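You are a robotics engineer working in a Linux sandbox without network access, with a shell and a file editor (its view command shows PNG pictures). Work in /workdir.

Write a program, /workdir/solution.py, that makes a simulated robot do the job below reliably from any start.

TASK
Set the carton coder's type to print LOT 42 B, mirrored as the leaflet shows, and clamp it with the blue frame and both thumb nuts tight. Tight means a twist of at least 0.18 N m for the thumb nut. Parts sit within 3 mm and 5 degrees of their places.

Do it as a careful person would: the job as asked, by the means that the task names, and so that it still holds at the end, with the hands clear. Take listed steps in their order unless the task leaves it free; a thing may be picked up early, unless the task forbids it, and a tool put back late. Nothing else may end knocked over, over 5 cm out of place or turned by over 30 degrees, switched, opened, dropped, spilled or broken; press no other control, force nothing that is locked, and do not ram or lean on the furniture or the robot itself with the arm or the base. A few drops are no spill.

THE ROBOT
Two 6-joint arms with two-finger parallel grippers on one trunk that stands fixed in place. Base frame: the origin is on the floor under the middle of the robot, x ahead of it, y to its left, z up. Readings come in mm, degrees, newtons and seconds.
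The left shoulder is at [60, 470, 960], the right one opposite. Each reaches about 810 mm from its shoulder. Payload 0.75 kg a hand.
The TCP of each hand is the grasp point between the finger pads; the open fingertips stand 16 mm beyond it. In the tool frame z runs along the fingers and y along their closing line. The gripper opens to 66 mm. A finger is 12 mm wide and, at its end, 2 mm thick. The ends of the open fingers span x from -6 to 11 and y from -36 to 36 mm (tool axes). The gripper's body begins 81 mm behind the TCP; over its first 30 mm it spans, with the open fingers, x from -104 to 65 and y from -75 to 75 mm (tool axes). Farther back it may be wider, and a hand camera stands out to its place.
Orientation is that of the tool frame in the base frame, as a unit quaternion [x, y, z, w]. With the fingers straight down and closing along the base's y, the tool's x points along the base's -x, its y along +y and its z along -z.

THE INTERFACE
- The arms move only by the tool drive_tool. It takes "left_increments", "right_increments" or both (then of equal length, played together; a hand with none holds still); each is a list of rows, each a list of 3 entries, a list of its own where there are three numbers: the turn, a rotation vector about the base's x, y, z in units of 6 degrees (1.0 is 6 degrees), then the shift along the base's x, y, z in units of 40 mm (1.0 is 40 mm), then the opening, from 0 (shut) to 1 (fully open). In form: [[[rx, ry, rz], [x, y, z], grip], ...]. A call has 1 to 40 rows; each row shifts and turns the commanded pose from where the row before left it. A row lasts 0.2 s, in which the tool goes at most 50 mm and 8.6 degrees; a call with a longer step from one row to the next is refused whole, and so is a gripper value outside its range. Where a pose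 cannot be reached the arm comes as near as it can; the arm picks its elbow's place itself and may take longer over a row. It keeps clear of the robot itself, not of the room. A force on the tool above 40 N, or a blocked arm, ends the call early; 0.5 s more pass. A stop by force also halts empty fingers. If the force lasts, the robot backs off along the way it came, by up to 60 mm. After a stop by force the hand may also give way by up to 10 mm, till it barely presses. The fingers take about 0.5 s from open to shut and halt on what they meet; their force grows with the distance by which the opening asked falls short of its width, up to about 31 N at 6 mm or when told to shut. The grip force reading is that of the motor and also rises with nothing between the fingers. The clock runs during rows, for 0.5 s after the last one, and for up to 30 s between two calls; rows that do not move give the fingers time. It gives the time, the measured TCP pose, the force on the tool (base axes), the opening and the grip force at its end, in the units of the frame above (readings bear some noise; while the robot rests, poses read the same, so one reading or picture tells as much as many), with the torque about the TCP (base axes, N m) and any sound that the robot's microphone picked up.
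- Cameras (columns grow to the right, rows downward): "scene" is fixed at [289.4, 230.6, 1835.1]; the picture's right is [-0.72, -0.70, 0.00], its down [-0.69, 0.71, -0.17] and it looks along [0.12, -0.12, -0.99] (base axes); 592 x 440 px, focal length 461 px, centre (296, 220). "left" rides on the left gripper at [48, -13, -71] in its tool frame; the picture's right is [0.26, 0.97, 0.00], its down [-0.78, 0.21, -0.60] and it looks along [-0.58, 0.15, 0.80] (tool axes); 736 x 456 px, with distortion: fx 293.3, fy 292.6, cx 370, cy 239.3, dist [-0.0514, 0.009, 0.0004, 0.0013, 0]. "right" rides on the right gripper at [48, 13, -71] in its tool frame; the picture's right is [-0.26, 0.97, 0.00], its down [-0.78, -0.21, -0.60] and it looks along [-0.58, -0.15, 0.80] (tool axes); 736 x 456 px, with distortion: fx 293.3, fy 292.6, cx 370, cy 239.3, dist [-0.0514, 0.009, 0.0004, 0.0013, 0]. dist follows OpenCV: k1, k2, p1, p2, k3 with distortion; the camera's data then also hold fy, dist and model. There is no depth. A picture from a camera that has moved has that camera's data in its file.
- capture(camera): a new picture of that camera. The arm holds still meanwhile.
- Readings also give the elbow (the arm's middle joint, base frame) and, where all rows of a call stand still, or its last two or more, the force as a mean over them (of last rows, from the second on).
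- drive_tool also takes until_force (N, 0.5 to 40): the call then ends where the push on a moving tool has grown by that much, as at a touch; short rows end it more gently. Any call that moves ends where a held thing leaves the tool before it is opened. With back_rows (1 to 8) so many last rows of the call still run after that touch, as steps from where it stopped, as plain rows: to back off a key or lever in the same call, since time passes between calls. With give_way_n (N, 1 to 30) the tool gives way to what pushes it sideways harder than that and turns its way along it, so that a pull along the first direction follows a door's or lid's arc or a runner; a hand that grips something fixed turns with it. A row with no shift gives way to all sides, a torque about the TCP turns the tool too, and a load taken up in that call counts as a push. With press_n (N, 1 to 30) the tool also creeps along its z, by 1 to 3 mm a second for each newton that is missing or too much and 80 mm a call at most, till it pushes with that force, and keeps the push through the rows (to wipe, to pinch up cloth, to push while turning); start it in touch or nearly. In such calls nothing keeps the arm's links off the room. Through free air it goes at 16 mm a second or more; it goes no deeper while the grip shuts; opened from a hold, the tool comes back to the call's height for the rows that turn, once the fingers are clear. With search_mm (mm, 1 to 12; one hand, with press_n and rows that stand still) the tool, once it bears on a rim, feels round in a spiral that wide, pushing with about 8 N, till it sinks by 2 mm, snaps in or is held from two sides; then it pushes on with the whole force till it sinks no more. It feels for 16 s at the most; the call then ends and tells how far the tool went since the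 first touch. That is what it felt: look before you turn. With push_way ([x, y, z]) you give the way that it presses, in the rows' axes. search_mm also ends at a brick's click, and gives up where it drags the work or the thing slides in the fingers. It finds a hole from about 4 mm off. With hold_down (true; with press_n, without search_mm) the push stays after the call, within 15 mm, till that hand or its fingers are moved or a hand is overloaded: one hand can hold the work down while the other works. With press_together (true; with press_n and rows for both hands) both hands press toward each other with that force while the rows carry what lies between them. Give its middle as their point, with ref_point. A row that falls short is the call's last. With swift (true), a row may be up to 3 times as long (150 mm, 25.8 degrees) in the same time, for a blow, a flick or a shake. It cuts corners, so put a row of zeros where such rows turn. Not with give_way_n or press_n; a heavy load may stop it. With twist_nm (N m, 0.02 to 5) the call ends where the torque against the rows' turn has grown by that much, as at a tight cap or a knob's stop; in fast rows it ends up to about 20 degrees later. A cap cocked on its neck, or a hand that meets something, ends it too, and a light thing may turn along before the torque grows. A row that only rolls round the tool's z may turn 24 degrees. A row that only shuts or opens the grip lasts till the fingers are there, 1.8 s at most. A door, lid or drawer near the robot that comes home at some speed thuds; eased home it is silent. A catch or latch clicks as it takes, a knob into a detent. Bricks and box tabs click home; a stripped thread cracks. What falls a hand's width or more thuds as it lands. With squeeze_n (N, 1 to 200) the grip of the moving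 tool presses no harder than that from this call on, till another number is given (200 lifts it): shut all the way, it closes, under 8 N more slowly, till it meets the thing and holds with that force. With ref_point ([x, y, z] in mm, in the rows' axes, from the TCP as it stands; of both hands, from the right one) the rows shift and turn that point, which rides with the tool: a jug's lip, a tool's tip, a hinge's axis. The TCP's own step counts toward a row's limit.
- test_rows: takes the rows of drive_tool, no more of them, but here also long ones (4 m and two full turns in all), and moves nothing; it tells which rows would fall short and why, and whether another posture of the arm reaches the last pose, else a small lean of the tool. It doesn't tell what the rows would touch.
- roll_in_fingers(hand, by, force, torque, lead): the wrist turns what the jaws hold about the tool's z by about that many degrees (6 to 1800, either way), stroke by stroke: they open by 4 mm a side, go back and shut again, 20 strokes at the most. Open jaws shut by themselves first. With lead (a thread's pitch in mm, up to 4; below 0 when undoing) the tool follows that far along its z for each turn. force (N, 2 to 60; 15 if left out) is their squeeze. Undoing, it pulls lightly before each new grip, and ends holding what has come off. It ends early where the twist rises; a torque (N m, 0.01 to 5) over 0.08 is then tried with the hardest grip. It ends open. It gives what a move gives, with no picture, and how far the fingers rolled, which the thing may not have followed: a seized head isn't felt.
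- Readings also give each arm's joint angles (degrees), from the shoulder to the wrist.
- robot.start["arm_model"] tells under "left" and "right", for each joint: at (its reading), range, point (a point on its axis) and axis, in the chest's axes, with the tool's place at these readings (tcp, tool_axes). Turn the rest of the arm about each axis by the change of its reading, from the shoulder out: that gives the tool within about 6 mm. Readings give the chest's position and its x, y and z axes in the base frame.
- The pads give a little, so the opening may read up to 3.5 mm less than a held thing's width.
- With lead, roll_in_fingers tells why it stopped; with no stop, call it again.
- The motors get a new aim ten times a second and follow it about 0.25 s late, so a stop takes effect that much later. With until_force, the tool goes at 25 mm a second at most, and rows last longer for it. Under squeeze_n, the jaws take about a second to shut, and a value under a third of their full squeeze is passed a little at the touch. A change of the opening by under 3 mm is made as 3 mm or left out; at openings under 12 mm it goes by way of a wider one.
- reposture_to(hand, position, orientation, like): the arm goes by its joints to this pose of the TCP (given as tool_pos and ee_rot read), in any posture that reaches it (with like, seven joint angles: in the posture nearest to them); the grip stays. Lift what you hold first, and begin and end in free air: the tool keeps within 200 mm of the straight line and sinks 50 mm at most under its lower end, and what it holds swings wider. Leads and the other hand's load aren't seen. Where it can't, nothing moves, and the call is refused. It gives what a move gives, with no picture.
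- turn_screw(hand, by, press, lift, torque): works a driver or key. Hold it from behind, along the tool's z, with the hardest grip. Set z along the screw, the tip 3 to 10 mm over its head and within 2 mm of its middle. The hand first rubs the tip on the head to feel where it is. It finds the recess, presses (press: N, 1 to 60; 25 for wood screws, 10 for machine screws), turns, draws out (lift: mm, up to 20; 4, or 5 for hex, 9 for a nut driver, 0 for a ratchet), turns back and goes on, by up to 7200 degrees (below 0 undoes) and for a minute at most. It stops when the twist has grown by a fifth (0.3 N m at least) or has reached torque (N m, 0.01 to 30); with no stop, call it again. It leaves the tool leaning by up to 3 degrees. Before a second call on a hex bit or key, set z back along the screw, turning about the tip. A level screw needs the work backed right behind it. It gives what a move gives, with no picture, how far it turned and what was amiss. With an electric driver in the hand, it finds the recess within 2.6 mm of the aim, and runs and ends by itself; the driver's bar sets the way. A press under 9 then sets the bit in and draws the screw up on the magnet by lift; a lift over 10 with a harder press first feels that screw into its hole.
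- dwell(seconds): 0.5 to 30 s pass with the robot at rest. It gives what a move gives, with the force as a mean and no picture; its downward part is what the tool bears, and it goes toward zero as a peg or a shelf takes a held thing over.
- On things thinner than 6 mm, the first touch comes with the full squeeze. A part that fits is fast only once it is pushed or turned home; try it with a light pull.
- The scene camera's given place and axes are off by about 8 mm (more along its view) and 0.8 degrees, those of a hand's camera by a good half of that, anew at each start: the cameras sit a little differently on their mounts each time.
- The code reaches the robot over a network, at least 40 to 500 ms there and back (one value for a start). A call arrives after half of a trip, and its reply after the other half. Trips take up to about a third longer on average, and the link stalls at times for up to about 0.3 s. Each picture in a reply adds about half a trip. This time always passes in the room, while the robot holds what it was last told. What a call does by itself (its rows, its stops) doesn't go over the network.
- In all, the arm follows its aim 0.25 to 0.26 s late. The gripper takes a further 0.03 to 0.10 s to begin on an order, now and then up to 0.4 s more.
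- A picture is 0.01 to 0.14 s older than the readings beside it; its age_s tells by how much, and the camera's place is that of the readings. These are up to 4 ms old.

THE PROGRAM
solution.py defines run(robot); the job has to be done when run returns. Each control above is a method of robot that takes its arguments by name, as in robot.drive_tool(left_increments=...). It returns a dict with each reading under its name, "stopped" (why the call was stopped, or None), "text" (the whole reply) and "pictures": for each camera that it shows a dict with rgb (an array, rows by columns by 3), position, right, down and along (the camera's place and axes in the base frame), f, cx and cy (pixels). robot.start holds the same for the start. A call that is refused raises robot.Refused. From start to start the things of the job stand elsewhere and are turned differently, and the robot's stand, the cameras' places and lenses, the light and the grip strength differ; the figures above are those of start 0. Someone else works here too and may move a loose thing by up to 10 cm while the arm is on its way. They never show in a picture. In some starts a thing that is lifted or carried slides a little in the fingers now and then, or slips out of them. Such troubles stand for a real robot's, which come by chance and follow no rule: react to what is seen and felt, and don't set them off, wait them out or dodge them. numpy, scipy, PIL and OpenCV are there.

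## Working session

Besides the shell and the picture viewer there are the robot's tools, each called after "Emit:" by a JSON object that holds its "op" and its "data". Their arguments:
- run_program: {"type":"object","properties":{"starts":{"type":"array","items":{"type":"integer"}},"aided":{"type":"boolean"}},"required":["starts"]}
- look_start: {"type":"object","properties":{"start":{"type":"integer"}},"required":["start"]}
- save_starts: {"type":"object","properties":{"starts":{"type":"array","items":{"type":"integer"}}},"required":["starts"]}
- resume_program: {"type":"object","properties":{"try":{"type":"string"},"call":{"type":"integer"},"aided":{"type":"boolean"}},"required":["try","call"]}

Start 0 reads:
time: 0.0
left_tool_pos: [315.5, 161.3, 1037.9]
left_ee_rot: [0.002, 1.0, 0.009, -0.007]
left_ft_force: [-0.4, 0.2, 0.2]
left_wrist_torque: [-0.02, 0.0, -0.02]
left_grip_width: 65.9
left_finger_force: 0.1
left_joint angles: [50.4, 8.9, 0.0, 82.9, 0.0, 89.5, 50.2]
left_elbow: [127.1, 389.0, 1247.1]
right_tool_pos: [270.3, -102.8, 1063.8]
right_ee_rot: [-0.003, 1.0, -0.01, -0.006]
right_ft_force: [-0.1, 0.0, 0.3]
right_wrist_torque: [0.03, 0.02, -0.02]
right_grip_width: 65.9
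right_finger_force: 0.1
right_joint angles: [60.2, 13.7, 0.0, 71.2, 0.1, 96.4, 59.8]
right_elbow: [124.1, -358.0, 1236.9]
chest position: [-0.1, 0.0, 959.9]
chest axes: [[1.0, -0.0004, 0.0], [0.0004, 1.0, 0.0], [0.0, 0.0, 1.0]]
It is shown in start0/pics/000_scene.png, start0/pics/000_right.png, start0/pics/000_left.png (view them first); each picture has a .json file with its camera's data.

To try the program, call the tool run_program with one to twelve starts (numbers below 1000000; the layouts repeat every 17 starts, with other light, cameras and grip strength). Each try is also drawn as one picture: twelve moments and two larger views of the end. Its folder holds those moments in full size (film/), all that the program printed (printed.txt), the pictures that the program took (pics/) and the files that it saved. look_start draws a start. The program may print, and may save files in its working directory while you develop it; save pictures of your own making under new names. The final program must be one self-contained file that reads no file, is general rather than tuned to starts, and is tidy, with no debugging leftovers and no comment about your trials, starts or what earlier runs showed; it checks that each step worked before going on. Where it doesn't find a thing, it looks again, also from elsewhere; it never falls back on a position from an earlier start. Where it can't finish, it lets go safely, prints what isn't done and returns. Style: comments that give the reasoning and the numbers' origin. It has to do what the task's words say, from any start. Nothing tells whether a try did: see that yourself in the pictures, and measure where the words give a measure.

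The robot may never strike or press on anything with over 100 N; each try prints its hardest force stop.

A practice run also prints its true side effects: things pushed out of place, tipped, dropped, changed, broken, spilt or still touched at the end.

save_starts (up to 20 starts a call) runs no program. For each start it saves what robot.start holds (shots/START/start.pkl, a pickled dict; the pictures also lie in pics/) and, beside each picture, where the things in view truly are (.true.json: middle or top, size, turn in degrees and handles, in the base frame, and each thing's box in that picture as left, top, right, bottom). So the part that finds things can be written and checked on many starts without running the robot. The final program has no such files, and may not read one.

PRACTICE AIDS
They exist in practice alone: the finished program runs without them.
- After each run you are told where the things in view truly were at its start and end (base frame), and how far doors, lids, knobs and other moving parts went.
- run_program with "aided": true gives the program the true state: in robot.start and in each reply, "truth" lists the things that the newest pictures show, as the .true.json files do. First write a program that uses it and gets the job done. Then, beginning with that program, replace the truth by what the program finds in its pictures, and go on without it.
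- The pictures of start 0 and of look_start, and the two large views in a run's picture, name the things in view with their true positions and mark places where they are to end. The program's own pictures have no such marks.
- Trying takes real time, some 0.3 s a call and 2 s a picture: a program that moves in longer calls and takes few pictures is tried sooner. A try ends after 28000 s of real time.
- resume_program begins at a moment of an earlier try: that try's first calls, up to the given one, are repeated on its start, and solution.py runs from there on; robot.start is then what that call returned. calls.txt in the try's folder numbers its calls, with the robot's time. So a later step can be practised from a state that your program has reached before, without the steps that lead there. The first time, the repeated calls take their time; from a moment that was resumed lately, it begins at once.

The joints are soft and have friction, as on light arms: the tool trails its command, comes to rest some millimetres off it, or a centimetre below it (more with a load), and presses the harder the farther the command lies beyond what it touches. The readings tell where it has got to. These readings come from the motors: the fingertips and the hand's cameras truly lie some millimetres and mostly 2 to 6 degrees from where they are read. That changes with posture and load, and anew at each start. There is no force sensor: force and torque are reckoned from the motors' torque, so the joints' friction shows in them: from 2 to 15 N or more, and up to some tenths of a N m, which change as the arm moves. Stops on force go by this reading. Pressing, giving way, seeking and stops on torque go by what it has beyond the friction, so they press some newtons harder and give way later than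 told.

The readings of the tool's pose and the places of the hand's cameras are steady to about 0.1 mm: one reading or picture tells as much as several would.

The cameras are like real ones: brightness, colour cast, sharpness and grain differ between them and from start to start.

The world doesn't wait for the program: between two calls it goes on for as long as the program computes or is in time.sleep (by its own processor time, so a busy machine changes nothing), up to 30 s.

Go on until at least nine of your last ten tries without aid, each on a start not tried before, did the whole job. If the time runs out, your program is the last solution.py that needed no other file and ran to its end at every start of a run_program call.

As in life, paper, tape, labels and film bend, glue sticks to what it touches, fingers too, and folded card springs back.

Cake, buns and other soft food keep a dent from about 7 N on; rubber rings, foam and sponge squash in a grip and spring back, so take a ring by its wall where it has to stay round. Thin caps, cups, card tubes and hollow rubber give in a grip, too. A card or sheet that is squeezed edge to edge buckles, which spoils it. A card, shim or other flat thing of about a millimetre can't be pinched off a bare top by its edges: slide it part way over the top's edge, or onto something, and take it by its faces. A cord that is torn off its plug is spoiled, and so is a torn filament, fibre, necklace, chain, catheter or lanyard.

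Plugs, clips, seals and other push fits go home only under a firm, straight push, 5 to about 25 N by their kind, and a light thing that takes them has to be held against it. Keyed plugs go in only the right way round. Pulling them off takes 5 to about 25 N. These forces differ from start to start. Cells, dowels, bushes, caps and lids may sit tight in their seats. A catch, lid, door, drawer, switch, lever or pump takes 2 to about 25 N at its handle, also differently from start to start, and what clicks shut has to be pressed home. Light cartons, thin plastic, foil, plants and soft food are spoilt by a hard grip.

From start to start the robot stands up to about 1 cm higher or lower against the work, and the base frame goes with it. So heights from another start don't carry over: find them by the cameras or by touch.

```bash
cd /workdir; ls -laR . | head -50; cat start0/pics/*.json; nproc; free -g; python3 -c "import cv2, scipy, numpy; print(cv2.__version__, scipy.__version__, numpy.__version__)"
```

```text
.:
total 16
drwxr-xr-x  4 agent agent 4096 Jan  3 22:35 .
drwxr-xr-x 22 root  root  4096 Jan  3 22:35 ..
drwxr-xr-x  2 agent agent 4096 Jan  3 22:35 pics
drwxr-xr-x  3 agent agent 4096 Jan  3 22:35 start0

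./pics:
total 8
drwxr-xr-x 2 agent agent 4096 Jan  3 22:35 .
drwxr-xr-x 4 agent agent 4096 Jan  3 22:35 ..

./start0:
total 12
drwxr-xr-x 3 agent agent 4096 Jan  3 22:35 .
drwxr-xr-x 4 agent agent 4096 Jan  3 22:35 ..
drwxr-xr-x 2 agent agent 4096 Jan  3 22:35 pics

./start0/pics:
total 1504
drwxr-xr-x 2 agent agent   4096 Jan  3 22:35 .
drwxr-xr-x 3 agent agent   4096 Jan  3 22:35 ..
-rw-r--r-- 1 agent agent    271 Jan  1  1970 000_left.json
-rw-r--r-- 1 agent agent 547934 Jan  1  1970 000_left.png
-rw-r--r-- 1 agent agent    274 Jan  1  1970 000_right.json
-rw-r--r-- 1 agent agent 516477 Jan  1  1970 000_right.png
-rw-r--r-- 1 agent agent    195 Jan  1  1970 000_scene.json
-rw-r--r-- 1 agent agent 448578 Jan  1  1970 000_scene.png
{"position": [267.4, 148.3, 1108.3], "right": [-0.2515, 0.9676, 0.0212], "down": [0.7846, 0.191, 0.5897], "along": [0.5666, 0.165, -0.8073], "f": 293.3, "cx": 370.0, "cy": 239.3, "fy": 292.6, "dist": [-0.0514, 0.009, 0.0004, 0.0013, 0], "model": "radial", "age_s": 0.033}{"position": [223.9, -89.1, 1135.5], "right": [0.2522, 0.9674, -0.0218], "down": [0.7834, -0.1909, 0.5915], "along": [0.5681, -0.1662, -0.806], "f": 293.3, "cx": 370.0, "cy": 239.3, "fy": 292.6, "dist": [-0.0514, 0.009, 0.0004, 0.0013, 0], "model": "radial", "age_s": 0.028}{"position": [289.4, 230.6, 1835.1], "right": [-0.718, -0.696, 0.0], "down": [-0.6859, 0.7075, -0.1702], "along": [0.1185, -0.1222, -0.9854], "f": 460.7, "cx": 296.0, "cy": 220.0, "age_s": 0.024}2
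               total        used        free      shared  buff/cache   available
Mem:               3           0           3           0           0           3
Swap:              0           0           0
4.12.0 1.16.1 2.3.5
```

View /workdir/start0/pics/000_scene.png

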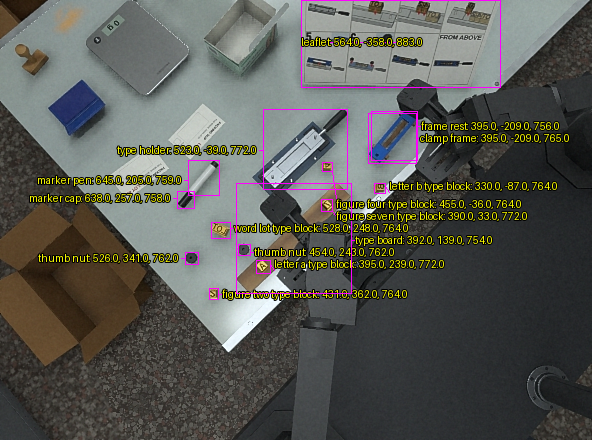

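View /workdir/start0/pics/000_right.png

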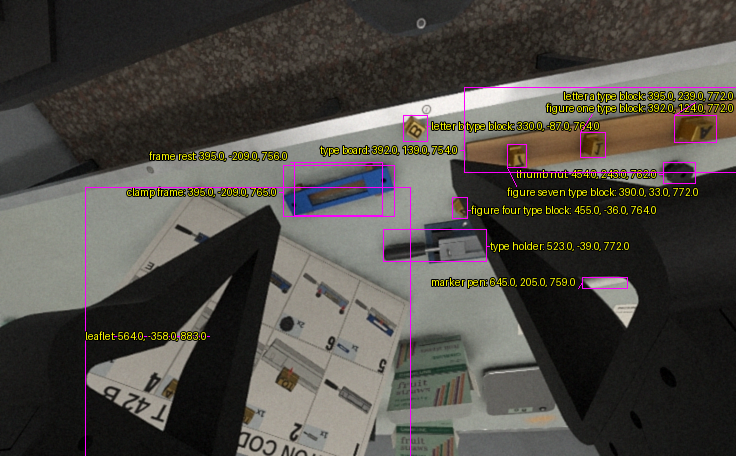

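View /workdir/start0/pics/000_left.png

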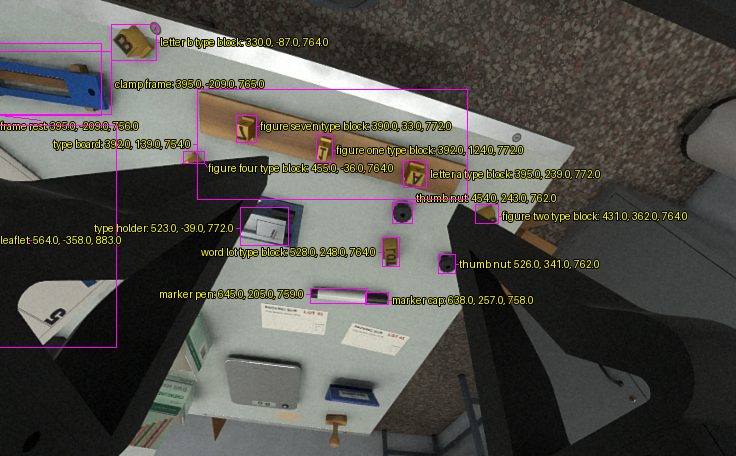

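Emit:
{"op": "save_starts", "data": {"starts": [0,1,2,3,4,5,6,7,8,9,10,11,12,13,14,15,16]}}

```text
shots/0: start.pkl, pics/000_scene.true.json, pics/000_right.true.json, pics/000_left.true.json
shots/1: start.pkl, pics/000_scene.true.json, pics/000_right.true.json, pics/000_left.true.json
shots/2: start.pkl, pics/000_scene.true.json, pics/000_right.true.json, pics/000_left.true.json
shots/3: start.pkl, pics/000_scene.true.json, pics/000_right.true.json, pics/000_left.true.json
shots/4: start.pkl, pics/000_scene.true.json, pics/000_right.true.json, pics/000_left.true.json
shots/5: start.pkl, pics/000_scene.true.json, pics/000_right.true.json, pics/000_left.true.json
shots/6: start.pkl, pics/000_scene.true.json, pics/000_right.true.json, pics/000_left.true.json
shots/7: start.pkl, pics/000_scene.true.json, pics/000_right.true.json, pics/000_left.true.json
shots/8: start.pkl, pics/000_scene.true.json, pics/000_right.true.json, pics/000_left.true.json
shots/9: start.pkl, pics/000_scene.true.json, pics/000_right.true.json, pics/000_left.true.json
shots/10: start.pkl, pics/000_scene.true.json, pics/000_right.true.json, pics/000_left.true.json
shots/11: start.pkl, pics/000_scene.true.json, pics/000_right.true.json, pics/000_left.true.json
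shots/12: start.pkl, pics/000_scene.true.json, pics/000_right.true.json, pics/000_left.true.json
shots/13: start.pkl, pics/000_scene.true.json, pics/000_right.true.json, pics/000_left.true.json
shots/14: start.pkl, pics/000_scene.true.json, pics/000_right.true.json, pics/000_left.true.json
shots/15: start.pkl, pics/000_scene.true.json, pics/000_right.true.json, pics/000_left.true.json
shots/16: start.pkl, pics/000_scene.true.json, pics/000_right.true.json, pics/000_left.true.json
```

Emit:
{"op": "look_start", "data": {"start": 1}}

```text
time: 0.0
left_tool_pos: [381.0, 169.3, 962.4]
left_ee_rot: [0.002, 1.0, 0.007, -0.009]
left_ft_force: [-0.1, -0.8, -0.5]
left_wrist_torque: [-0.02, -0.03, 0.0]
left_grip_width: 66.0
left_finger_force: 0.1
left_joint angles: [43.1, 18.4, 0.0, 83.8, 0.1, 79.1, 42.7]
left_elbow: [171.2, 367.1, 1226.1]
right_tool_pos: [307.4, -173.9, 1050.5]
right_ee_rot: [-0.002, 1.0, -0.009, -0.007]
right_ft_force: [-0.8, 0.4, 0.2]
right_wrist_torque: [-0.03, 0.03, 0.01]
right_grip_width: 66.0
right_finger_force: 0.0
right_joint angles: [50.1, 6.0, 0.0, 84.4, 0.0, 90.9, 49.8]
right_elbow: [118.0, -401.1, 1252.1]
chest position: [-0.0, 0.1, 959.9]
chest axes: [[1.0, -0.0004, 0.0], [0.0004, 1.0, 0.0], [0.0, 0.0, 1.0]]
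pictures: runs/002_start1/pics/000_scene.png, runs/002_start1/pics/000_right.png, runs/002_start1/pics/000_left.png
```

```bash
cd /workdir; ls shots/0/pics; python3 -c "
import json
for c in ['scene']:
    d=json.load(open(f'shots/0/pics/000_{c}.true.json'))
    if isinstance(d,dict):
        for k,v in d.items():
            if isinstance(v,list):
                for x in v: print(k,x)
            else: print(k,v)
    else:
        for x in d: print(x)
import pickle
s=pickle.load(open('shots/0/start.pkl','rb'))
for k,v in s.items():
    if k=='pictures':
        for c,p in v.items(): print(c,{a:(b if a!='rgb' else b.shape) for a,b in p.items()})
    else: print(k,v)
"
```

```text
000_left.json
000_left.png
000_left.true.json
000_right.json
000_right.png
000_right.true.json
000_scene.json
000_scene.png
000_scene.true.json
time_s 0.0
things {'name': 'letter b type block', 'centre': [330.0, -87.0, 764.0], 'size': [18.0, 24.0, 27.0], 'yaw': -45.0, 'tilt': 0, 'foot_top_z': [750.0, 777.0], 'box': [374, 183, 385, 193]}
things {'name': 'figure two type block', 'centre': [431.0, 362.0, 764.0], 'size': [15.0, 24.0, 27.0], 'yaw': 47.0, 'tilt': 0, 'foot_top_z': [750.0, 777.0], 'box': [209, 288, 218, 299]}
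things {'name': 'figure four type block', 'centre': [455.0, -36.0, 764.0], 'size': [16.0, 24.0, 27.0], 'yaw': 132.0, 'tilt': 0, 'foot_top_z': [750.0, 777.0], 'box': [322, 162, 332, 171]}
things {'name': 'word lot type block', 'centre': [528.0, 248.0, 764.0], 'size': [36.0, 24.0, 27.0], 'yaw': -160.0, 'tilt': 0, 'foot_top_z': [750.0, 777.0], 'box': [211, 222, 230, 238]}
things {'name': 'clamp frame', 'centre': [395.0, -209.0, 765.0], 'size': [160.0, 36.0, 6.0], 'yaw': -85.0, 'tilt': 0, 'foot_top_z': [762.0, 768.0], 'box': [368, 113, 416, 163]}
things {'name': 'thumb nut', 'centre': [454.0, 243.0, 762.0], 'size': [26.0, 26.0, 24.0], 'yaw': 73.0, 'tilt': 0, 'foot_top_z': [750.0, 774.0], 'box': [238, 244, 250, 255]}
things {'name': 'thumb nut', 'centre': [526.0, 341.0, 762.0], 'size': [26.0, 26.0, 24.0], 'yaw': -128.0, 'tilt': 0, 'foot_top_z': [750.0, 774.0], 'box': [185, 252, 198, 264]}
things {'name': 'figure one type block', 'centre': [392.0, 124.0, 772.0], 'size': [12.0, 24.0, 27.0], 'yaw': -91.0, 'tilt': 0, 'foot_top_z': [758.0, 785.0]}
things {'name': 'letter a type block', 'centre': [395.0, 239.0, 772.0], 'size': [19.0, 24.0, 27.0], 'yaw': -91.0, 'tilt': 0, 'foot_top_z': [758.0, 785.0], 'box': [256, 260, 270, 273]}
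things {'name': 'type board', 'centre': [392.0, 139.0, 754.0], 'size': [330.0, 48.0, 8.0], 'yaw': -91.0, 'tilt': 0, 'foot_top_z': [750.0, 758.0], 'box': [236, 183, 351, 293]}
things {'name': 'figure seven type block', 'centre': [390.0, 33.0, 772.0], 'size': [13.0, 24.0, 27.0], 'yaw': -91.0, 'tilt': 0, 'foot_top_z': [758.0, 785.0], 'box': [321, 199, 332, 211]}
things {'name': 'frame rest', 'centre': [395.0, -209.0, 756.0], 'size': [120.0, 48.0, 12.0], 'yaw': -85.0, 'tilt': 0, 'foot_top_z': [750.0, 762.0], 'box': [371, 111, 417, 160]}
things {'name': 'type holder', 'centre': [523.0, -39.0, 772.0], 'size': [256.0, 42.0, 36.0], 'yaw': -91.0, 'tilt': 0, 'foot_top_z': [754.0, 790.0], 'box': [263, 109, 347, 189]}
things {'name': 'leaflet', 'centre': [564.0, -358.0, 883.0], 'size': [420.0, 193.0, 265.0], 'yaw': -136.0, 'tilt': 0, 'foot_top_z': [750.0, 1016.0], 'box': [301, 0, 500, 87]}
things {'name': 'marker pen', 'centre': [645.0, 205.0, 759.0], 'size': [18.0, 18.0, 126.0], 'yaw': 7.0, 'tilt': 90, 'foot_top_z': [746.0, 772.0], 'box': [188, 160, 219, 195]}
things {'name': 'marker cap', 'centre': [638.0, 257.0, 758.0], 'size': [18.0, 20.0, 40.0], 'yaw': 7.0, 'tilt': 90, 'foot_top_z': [745.0, 772.0], 'box': [177, 191, 194, 208]}
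stopped None
text time: 0.0
left_tool_pos: [315.5, 161.3, 1037.9]
left_ee_rot: [0.002, 1.0, 0.009, -0.007]
left_ft_force: [-0.4, 0.2, 0.2]
left_wrist_torque: [-0.02, 0.0, -0.02]
left_grip_width: 65.9
left_finger_force: 0.1
left_joint angles: [50.4, 8.9, 0.0, 82.9, 0.0, 89.5, 50.2]
left_elbow: [127.1, 389.0, 1247.1]
right_tool_pos: [270.3, -102.8, 1063.8]
right_ee_rot: [-0.003, 1.0, -0.01, -0.006]
right_ft_force: [-0.1, 0.0, 0.3]
right_wrist_torque: [0.03, 0.02, -0.02]
right_grip_width: 65.9
right_finger_force: 0.1
right_joint angles: [60.2, 13.7, 0.0, 71.2, 0.1, 96.4, 59.8]
right_elbow: [124.1, -358.0, 1236.9]
chest position: [-0.1, 0.0, 959.9]
chest axes: [[1.0, -0.0004, 0.0], [0.0004, 1.0, 0.0], [0.0, 0.0, 1.0]]
time 0.0
left_tool_pos [315.5, 161.3, 1037.9]
left_ee_rot [0.002, 1.0, 0.009, -0.007]
left_ft_force [-0.4, 0.2, 0.2]
left_wrist_torque [-0.02, 0.0, -0.02]
left_grip_width 65.9
left_finger_force 0.1
left_joint angles [50.4, 8.9, 0.0, 82.9, 0.0, 89.5, 50.2]
left_elbow [127.1, 389.0, 1247.1]
right_tool_pos [270.3, -102.8, 1063.8]
right_ee_rot [-0.003, 1.0, -0.01, -0.006]
right_ft_force [-0.1, 0.0, 0.3]
right_wrist_torque [0.03, 0.02, -0.02]
right_grip_width 65.9
right_finger_force 0.1
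right_joint angles [60.2, 13.7, 0.0, 71.2, 0.1, 96.4, 59.8]
right_elbow [124.1, -358.0, 1236.9]
chest position [-0.1, 0.0, 959.9]
chest axes [[1.0, -0.0004, 0.0], [0.0004, 1.0, 0.0], [0.0, 0.0, 1.0]]
scene {'position': array([ 289.4,  230.6, 1835.1]), 'right': array([-0.718, -0.696,  0.   ]), 'down': array([-0.6859,  0.7075, -0.1702]), 'along': array([ 0.1185, -0.1222, -0.9854]), 'f': 460.7, 'cx': 296.0, 'cy': 220.0, 'age_s': 0.024, 'rgb': (440, 592, 3)}
right {'position': array([ 223.9,  -89.1, 1135.5]), 'right': array([ 0.2522,  0.9674, -0.0218]), 'down': array([ 0.7834, -0.1909,  0.5915]), 'along': array([ 0.5681, -0.1662, -0.806 ]), 'f': 293.3, 'cx': 370.0, 'cy': 239.3, 'fy': 292.6, 'dist': array([-0.0514,  0.009 ,  0.0004,  0.0013,  0.    ]), 'model': 'radial', 'age_s': 0.028, 'rgb': (456, 736, 3)}
left {'position': array([ 267.4,  148.3, 1108.3]), 'right': array([-0.2515,  0.9676,  0.0212]), 'down': array([0.7846, 0.191 , 0.5897]), 'along': array([ 0.5666,  0.165 , -0.8073]), 'f': 293.3, 'cx': 370.0, 'cy': 239.3, 'fy': 292.6, 'dist': array([-0.0514,  0.009 ,  0.0004,  0.0013,  0.    ]), 'model': 'radial', 'age_s': 0.033, 'rgb': (456, 736, 3)}
arm_model {'left': {'at': [50.38, 8.91, 0.0, 82.91, -0.01, 89.49, 50.17], 'range': [[-175.0, 175.0], [-104.0, 70.0], [0.0, 0.0], [2.0, 178.0], [-175.0, 175.0], [-105.0, 126.0], [-175.0, 175.0]], 'point': [[60.0, 470.0, -48.1], [60.0, 470.0, 0.0], [60.0, 470.0, 0.0], [127.1, 388.9, 287.2], [254.6, 234.9, 280.8], [318.4, 157.9, 277.7], [316.9, 159.8, 172.9]], 'axis': [[0.0, 0.0, -1.0], [0.7702, 0.6377, 0.0], [0.0, 0.0, 0.0], [0.7702, 0.6377, 0.0], [-0.6374, 0.7699, 0.0317], [0.7703, 0.6377, 0.0002], [0.0143, -0.0177, 0.9997]], 'slides': [False, False, False, False, False, False, False], 'tcp': [315.6, 161.5, 78.0], 'tool_axes':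 [[-0.9999, 0.0027, 0.0136], [0.003, 0.9998, 0.0177], [-0.0135, 0.0177, -0.9998]]}, 'right': {'at': [60.17, 13.73, 0.0, 71.23, 0.05, 96.37, 59.8], 'range': [[-175.0, 175.0], [-104.0, 70.0], [0.0, 0.0], [2.0, 178.0], [-175.0, 175.0], [-105.0, 126.0], [-175.0, 175.0]], 'point': [[60.0, -470.0, -48.0], [60.0, -470.0, 0.0], [60.0, -470.0, 0.0], [124.2, -358.0, 277.3], [223.3, -185.2, 294.8], [272.8, -98.8, 303.6], [271.5, -100.8, 198.9]], 'axis': [[0.0, 0.0, 1.0], [-0.8675, 0.4974, 0.0], [0.0, 0.0, 0.0], [-0.8675, 0.4974, 0.0], [0.4954, 0.8642, 0.0878], [-0.8676, 0.4973, 0.0009], [-0.0123, -0.0197, -0.9997]], 'slides': [False, False, False, False, False, False, False], 'tcp': [270.4, -102.7, 103.9], 'tool_axes': [[-0.9999, -0.0057, 0.0116], [-0.006, 0.9998, -0.0196], [-0.0115, -0.0197, -0.9997]]}}
```

View /workdir/runs/002_start1/pics/000_scene.png

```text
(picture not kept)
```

```bash
cd /workdir; mkdir -p tmp; python3 -c "
import json,pickle,numpy as np,cv2
for g in range(3):
    ims=[]
    for s in range(g*6,g*6+6):
        if s>16: ims.append(np.zeros_like(ims[0])); continue
        im=cv2.imread(f'shots/{s}/pics/000_scene.png'); print(im.shape)
        im=cv2.resize(im,(592,440))
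        cv2.putText(im,str(s),(5,25),0,0.9,(0,255,255),2)
        ims.append(im)
    cv2.imwrite(f'tmp/scenes{g}.png',np.vstack([np.hstack(ims[:3]),np.hstack(ims[3:])]))
for s in range(17):
    T={}
    for c in ['scene','left','right']:
        d=json.load(open(f'shots/{s}/pics/000_{c}.true.json'))
        for t in d['things']: T[(t['name'],tuple(t['centre']))]=t
    st=pickle.load(open(f'shots/{s}/start.pkl','rb'))
    p=st['pictures']['scene']
    print('==',s,p['position'],p['along'],p['f'],st['left_tool_pos'],st['right_tool_pos'], st['pictures']['left']['f'],st['pictures']['left']['rgb'].shape)
    for k in sorted(T):
        t=T[k]
        if 'marker' in t['name']: continue
        print('   ',t['name'],t['centre'],t['size'],t['yaw'],t['tilt'],[ (a,b) for a,b in t.items() if a not in('name','centre','size','yaw','tilt','box','foot_top_z')] or '')
"
```

```text
(440, 592, 3)
(440, 592, 3)
(440, 592, 3)
(440, 592, 3)
(440, 592, 3)
(440, 592, 3)
(440, 592, 3)
(440, 592, 3)
(440, 592, 3)
(440, 592, 3)
(440, 592, 3)
(440, 592, 3)
(440, 592, 3)
(440, 592, 3)
(440, 592, 3)
(440, 592, 3)
(440, 592, 3)
== 0 [ 289.4  230.6 1835.1] [ 0.1185 -0.1222 -0.9854] 460.7 [315.5, 161.3, 1037.9] [270.3, -102.8, 1063.8] 293.3 (456, 736, 3)
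    clamp frame [395.0, -209.0, 765.0] [160.0, 36.0, 6.0] -85.0 0 
    figure four type block [455.0, -36.0, 764.0] [16.0, 24.0, 27.0] 132.0 0 
    figure one type block [392.0, 124.0, 772.0] [12.0, 24.0, 27.0] -91.0 0 
    figure seven type block [390.0, 33.0, 772.0] [13.0, 24.0, 27.0] -91.0 0 
    figure two type block [431.0, 362.0, 764.0] [15.0, 24.0, 27.0] 47.0 0 
    frame rest [395.0, -209.0, 756.0] [120.0, 48.0, 12.0] -85.0 0 
    leaflet [564.0, -358.0, 883.0] [420.0, 193.0, 265.0] -136.0 0 
    letter a type block [395.0, 239.0, 772.0] [19.0, 24.0, 27.0] -91.0 0 
    letter b type block [330.0, -87.0, 764.0] [18.0, 24.0, 27.0] -45.0 0 
    thumb nut [454.0, 243.0, 762.0] [26.0, 26.0, 24.0] 73.0 0 
    thumb nut [526.0, 341.0, 762.0] [26.0, 26.0, 24.0] -128.0 0 
    type board [392.0, 139.0, 754.0] [330.0, 48.0, 8.0] -91.0 0 
    type holder [523.0, -39.0, 772.0] [256.0, 42.0, 36.0] -91.0 0 
    word lot type block [528.0, 248.0, 764.0] [36.0, 24.0, 27.0] -160.0 0 
== 1 [ 331.7  273.8 1774.5] [ 0.0279 -0.2908 -0.9564] 365.3 [381.0, 169.3, 962.4] [307.4, -173.9, 1050.5] 293.3 (456, 736, 3)
    clamp frame [365.0, -240.0, 763.0] [160.0, 36.0, 6.0] -69.0 0 
    figure four type block [452.0, -96.0, 764.0] [16.0, 24.0, 27.0] -109.0 12 
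    figure one type block [366.0, 41.0, 770.0] [12.0, 24.0, 27.0] -90.0 0 
    figure seven type block [367.0, -50.0, 770.0] [13.0, 24.0, 27.0] -90.0 0 
    figure two type block [463.0, 118.0, 762.0] [15.0, 24.0, 27.0] -29.0 0 
    frame rest [365.0, -240.0, 754.0] [120.0, 48.0, 12.0] -69.0 0 
    leaflet [553.0, -436.0, 881.0] [420.0, 193.0, 265.0] -135.0 0 
    letter a type block [365.0, 156.0, 770.0] [19.0, 24.0, 27.0] -90.0 0 
    letter b type block [510.0, 46.0, 762.0] [18.0, 24.0, 27.0] -119.0 0 
    thumb nut [482.0, 218.0, 760.0] [26.0, 26.0, 24.0] -107.0 0 
    thumb nut [487.0, 286.0, 760.0] [26.0, 26.0, 24.0] 19.0 0 
    type board [366.0, 56.0, 752.0] [330.0, 48.0, 8.0] -90.0 0 
    type holder [502.0, -118.0, 770.0] [256.0, 42.0, 36.0] -90.0 0 
    word lot type block [312.0, 143.0, 762.0] [36.0, 24.0, 27.0] 81.0 0 
== 2 [-604.5 -282.  1669.8] [ 0.798   0.1178 -0.591 ] 604.4 [349.4, 43.0, 992.3] [359.4, -213.4, 1022.8] 293.3 (456, 736, 3)
    clamp frame [364.0, -211.0, 761.0] [160.0, 36.0, 6.0] -75.0 0 
    figure four type block [291.0, -78.0, 759.0] [16.0, 24.0, 27.0] -99.0 0 
    figure one type block [334.0, 43.0, 767.0] [12.0, 24.0, 27.0] -84.0 0 
    figure seven type block [344.0, -47.0, 767.0] [13.0, 24.0, 27.0] -84.0 0 
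    figure two type block [432.0, 119.0, 759.0] [15.0, 24.0, 27.0] 112.0 0 
    frame rest [364.0, -211.0, 752.0] [120.0, 48.0, 12.0] -75.0 0 
    leaflet [576.0, -386.0, 878.0] [420.0, 193.0, 265.0] -127.0 0 
    letter a type block [322.0, 157.0, 767.0] [19.0, 24.0, 27.0] -84.0 0 
    letter b type block [367.0, -79.0, 767.0] [18.0, 24.0, 27.0] 40.0 0 
    thumb nut [266.0, 66.0, 758.0] [26.0, 26.0, 24.0] -175.0 0 
    thumb nut [410.0, 204.0, 758.0] [26.0, 26.0, 24.0] 64.0 0 
    type board [333.0, 58.0, 750.0] [330.0, 48.0, 8.0] -84.0 0 
    type holder [484.0, -78.0, 767.0] [256.0, 42.0, 36.0] -82.0 0 
    word lot type block [503.0, 137.0, 759.0] [36.0, 24.0, 27.0] -72.0 0 
== 3 [  19.6    4.  1904.9] [ 0.344 -0.106 -0.933] 600.7 [371.3, 653.2, 955.2] [450.5, -344.3, 1035.5] 293.3 (456, 736, 3)
    clamp frame [318.0, -279.0, 765.0] [160.0, 36.0, 6.0] -91.0 0 
    empty sweet box [780.0, -295.0, 783.0] [145.0, 108.0, 65.0] 90.0 0 
    figure four type block [563.0, 80.0, 764.0] [16.0, 24.0, 27.0] -143.0 0 
    figure seven type block [358.0, -92.0, 772.0] [13.0, 24.0, 27.0] -98.0 0 
    figure two type block [547.0, 26.0, 764.0] [15.0, 24.0, 27.0] -71.0 0 
    frame rest [318.0, -279.0, 756.0] [120.0, 48.0, 12.0] -91.0 0 
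    leaflet [487.0, -500.0, 883.0] [420.0, 193.0, 265.0] -143.0 0 
    letter b type block [458.0, 53.0, 764.0] [18.0, 24.0, 27.0] 38.0 0 Traceback (most recent call last):
  File "<string>", line 23, in <module>
    print('   ',t['name'],t['centre'],t['size'],t['yaw'],t['tilt'],[ (a,b) for a,b in t.items() if a not in('name','centre','size','yaw','tilt','box','foot_top_z')] or '')
                                      ~^^^^^^^^
KeyError: 'size'
```

View /workdir/tmp/scenes0.png

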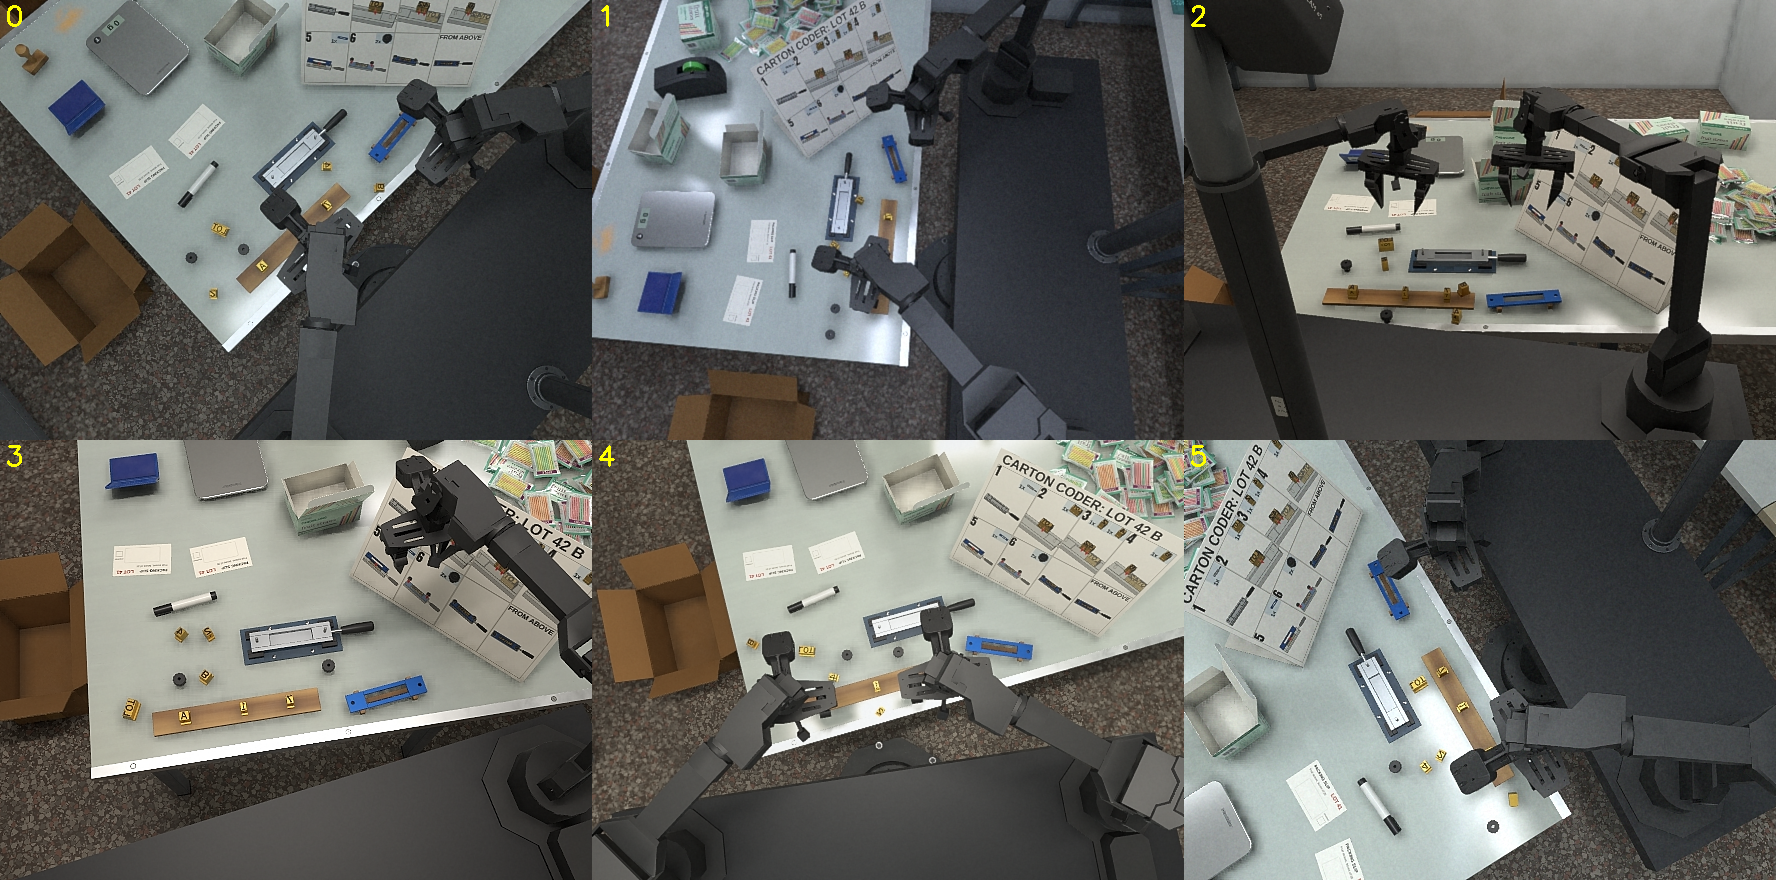

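```bash
cd /workdir; cat > tmp/lst.py <<'E'
import json,pickle,numpy as np,cv2,sys
for s in map(int,sys.argv[1:]):
    T={}
    for c in ['scene','left','right']:
        d=json.load(open(f'shots/{s}/pics/000_{c}.true.json'))
        for t in d['things']: T[(t['name'],tuple(t.get('centre',[0])))]=t
    st=pickle.load(open(f'shots/{s}/start.pkl','rb'))
    p=st['pictures']['scene']
    print('==',s,p['position'],p['along'],p['f'],st['left_tool_pos'],st['right_tool_pos'], st['pictures']['left']['f'])
    o=[]
    for k in sorted(T):
        t=T[k]
        if not any(w in t['name'] for w in ['four','two','letter b','lot','nut','holder','clamp']): continue
        o.append(f"{t['name'].replace(' type block','').replace('figure ','').replace('letter ','')} {[int(x) for x in t['centre']]} y{t.get('yaw')}"+(f" T{t.get('tilt')}" if t.get('tilt') else ''))
    print('   ','; '.join(o))
E
python3 tmp/lst.py $(seq 0 16)
```

```text
== 0 [ 289.4  230.6 1835.1] [ 0.1185 -0.1222 -0.9854] 460.7 [315.5, 161.3, 1037.9] [270.3, -102.8, 1063.8] 293.3
    clamp frame [395, -209, 765] y-85.0; four [455, -36, 764] y132.0; two [431, 362, 764] y47.0; b [330, -87, 764] y-45.0; thumb nut [454, 243, 762] y73.0; thumb nut [526, 341, 762] y-128.0; type holder [523, -39, 772] y-91.0; word lot [528, 248, 764] y-160.0
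== 1 [ 331.7  273.8 1774.5] [ 0.0279 -0.2908 -0.9564] 365.3 [381.0, 169.3, 962.4] [307.4, -173.9, 1050.5] 293.3
    clamp frame [365, -240, 763] y-69.0; four [452, -96, 764] y-109.0 T12; two [463, 118, 762] y-29.0; b [510, 46, 762] y-119.0; thumb nut [482, 218, 760] y-107.0; thumb nut [487, 286, 760] y19.0; type holder [502, -118, 770] y-90.0; word lot [312, 143, 762] y81.0
== 2 [-604.5 -282.  1669.8] [ 0.798   0.1178 -0.591 ] 604.4 [349.4, 43.0, 992.3] [359.4, -213.4, 1022.8] 293.3
    clamp frame [364, -211, 761] y-75.0; four [291, -78, 759] y-99.0; two [432, 119, 759] y112.0; b [367, -79, 767] y40.0; thumb nut [266, 66, 758] y-175.0; thumb nut [410, 204, 758] y64.0; type holder [484, -78, 767] y-82.0; word lot [503, 137, 759] y-72.0
== 3 [  19.6    4.  1904.9] [ 0.344 -0.106 -0.933] 600.7 [371.3, 653.2, 955.2] [450.5, -344.3, 1035.5] 293.3
    clamp frame [318, -279, 765] y-91.0; four [563, 80, 764] y-143.0; two [547, 26, 764] y-71.0; b [458, 53, 764] y38.0; thumb nut [406, -188, 762] y-30.0; thumb nut [465, 105, 762] y141.0; type holder [482, -179, 772] y-98.0; word lot [434, 210, 764] y150.0
== 4 [ 275.3   -4.1 1873.5] [ 0.1462 -0.0218 -0.989 ] 464.6 [326.5, 135.5, 1036.1] [332.2, -118.2, 1050.0] 293.3
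    clamp frame [424, -309, 774] y-106.0; four [410, 97, 772] y-20.0; two [313, -2, 772] y-136.0; b [520, 281, 772] y-36.0; thumb nut [448, -65, 771] y-73.0; thumb nut [458, 57, 771] y113.0; type holder [529, -143, 780] y-82.0; word lot [483, 152, 772] y78.0
== 5 [ 429.5  353.1 1830. ] [-0.1294 -0.2718 -0.9536] 489.1 [323.6, 309.7, 1055.6] [287.3, -13.7, 1049.4] 293.3
    clamp frame [405, -179, 775] y-88.0; four [491, 233, 773] y15.0; two [453, 225, 773] y-54.0; b [355, 372, 770] y160.0 T100; thumb nut [416, 401, 772] y51.0; thumb nut [548, 206, 772] y-97.0; type holder [515, 3, 781] y-86.0; word lot [433, 62, 773] y8.0
== 6 [ 368.3  198.3 1739.9] [ 0.0041 -0.2213 -0.9752] 388.5 [359.0, 214.6, 1054.3] [276.8, -81.0, 1066.9] 293.3
    clamp frame [358, -155, 765] y-81.0; four [509, 134, 763] y179.0; two [487, 109, 757] y44.0 T90; b [445, 145, 763] y17.0; thumb nut [402, 3, 762] y-114.0; thumb nut [526, 84, 762] y147.0; type holder [461, -68, 771] y-101.0; word lot [271, -37, 763] y-169.0
== 7 [  37.9  -81.8 1755.5] [ 0.4053  0.0994 -0.9088] 471.5 [365.0, 202.8, 1024.7] [340.4, -87.1, 968.5] 293.3
    clamp frame [366, -210, 770] y-88.0; four [456, 51, 768] y-172.0; two [528, 128, 768] y-76.0; b [530, 203, 768] y-89.0; thumb nut [320, 173, 767] y27.0; thumb nut [458, 113, 767] y-41.0; type holder [531, -65, 777] y-88.0; word lot [451, 258, 768] y97.0
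== 8 [  40.6  243.9 1835.3] [ 0.2812 -0.2366 -0.93  ] 581.1 [374.7, 300.9, 1046.6] [349.9, -26.8, 969.9] 293.3
    clamp frame [366, -228, 773] y-71.0; four [367, 143, 771] y-90.0; two [412, 192, 771] y-34.0; b [269, 337, 771] y138.0; thumb nut [243, 281, 770] y-100.0; thumb nut [339, 332, 770] y52.0; type holder [465, -59, 780] y-85.0; word lot [419, 297, 771] y44.0
== 9 [ 336.8  270.5 1809.9] [-0.0458 -0.2661 -0.9629] 398.8 [265.3, 116.4, 1069.3] [336.4, -107.2, 1033.3] 293.3
    clamp frame [309, -236, 764] y-64.0; four [287, 135, 763] y103.0; two [354, -110, 763] y30.0; b [295, 231, 763] y169.0; thumb nut [284, 84, 761] y2.0; thumb nut [506, 94, 761] y140.0; type holder [463, -90, 771] y-96.0; word lot [381, 327, 763] y0.0
== 10 [  33.8 -318.3 2117.6] [ 0.3114  0.2005 -0.9289] 604.4 [311.9, 169.0, 1087.6] [326.5, -134.8, 1024.9] 293.3
    clamp frame [579, -236, 763] y-29.0; four [473, 134, 762] y-117.0; two [403, 247, 762] y97.0; b [268, 106, 762] y149.0; thumb nut [431, 75, 760] y-13.0; thumb nut [448, -185, 760] y-79.0; type holder [591, -69, 770] y-57.0; word lot [492, -111, 767] y162.0 T17
== 11 [ 409.1  503.3 1811.8] [-0.0862 -0.3228 -0.9425] 407.1 [305.1, 334.5, 1081.9] [350.2, 2.0, 966.1] 293.3
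    clamp frame [384, -80, 770] y-104.0; four [306, 316, 768] y-126.0; two [528, 300, 768] y112.0; b [477, 307, 768] y-146.0; thumb nut [369, 457, 767] y15.0; thumb nut [495, 424, 767] y-72.0; type holder [508, 58, 777] y-86.0; word lot [481, 243, 768] y-64.0
== 12 [ 406.   336.5 1816.6] [-0.0939 -0.2892 -0.9527] 497.7 [261.8, 125.5, 1068.9] [336.6, -104.9, 1009.2] 293.3
    clamp frame [459, -198, 760] y-109.0; four [451, -53, 758] y-19.0; two [461, 175, 758] y83.0; b [481, 57, 758] y-115.0; thumb nut [312, 302, 757] y-20.0; thumb nut [458, 102, 757] y-110.0; type holder [545, 3, 767] y-84.0; word lot [533, 274, 758] y-65.0
== 13 [ 214.2  244.5 1949.3] [ 0.1496 -0.1766 -0.9728] 501.9 [306.3, 735.8, 1003.8] [321.6, -146.4, 1042.0] 293.3
    clamp frame [421, -129, 773] y-92.0; four [498, 203, 772] y81.0; two [588, 294, 772] y73.0; b [345, -42, 772] y77.0; thumb nut [347, 135, 770] y114.0; thumb nut [486, 64, 770] y-11.0; type holder [552, -27, 780] y-88.0; word lot [518, 271, 772] y-71.0
== 14 [ 383.9  302.8 1761.2] [-0.0614 -0.2535 -0.9654] 397.9 [329.2, 128.9, 1006.3] [262.3, -122.0, 1082.0] 293.3
    clamp frame [328, -165, 771] y-89.0; four [464, 258, 769] y121.0; two [351, 404, 769] y-142.0; b [267, -40, 769] y18.0; thumb nut [361, -39, 768] y61.0; thumb nut [412, 88, 768] y152.0; type holder [472, 5, 778] y-94.0; word lot [528, 166, 771] y54.0 T7
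== 15 [ 248.9  469.4 2061.1] [ 0.082  -0.343  -0.9357] 553.2 [318.7, 153.6, 1012.3] [342.3, -80.4, 985.3] 293.3
    clamp frame [299, -196, 762] y-94.0; four [403, 27, 760] y86.0; two [345, -72, 754] y169.0 T90; b [411, 165, 760] y-128.0; thumb nut [445, 112, 759] y-105.0; thumb nut [446, 231, 759] y-132.0; type holder [473, -67, 769] y-96.0; word lot [527, 287, 760] y-167.0
== 16 [  89.8   85.9 1775.7] [ 0.2871 -0.1204 -0.9503] 588.7 [348.7, 231.5, 1056.9] [339.8, -89.7, 966.3] 293.3
    clamp frame [395, -188, 768] y-80.0; four [394, 73, 766] y-147.0; two [405, 27, 766] y139.0; b [403, 157, 766] y-106.0; thumb nut [371, 276, 765] y-177.0; thumb nut [479, 295, 765] y104.0; type holder [491, -16, 775] y-81.0; word lot [478, 179, 766] y-71.0
```

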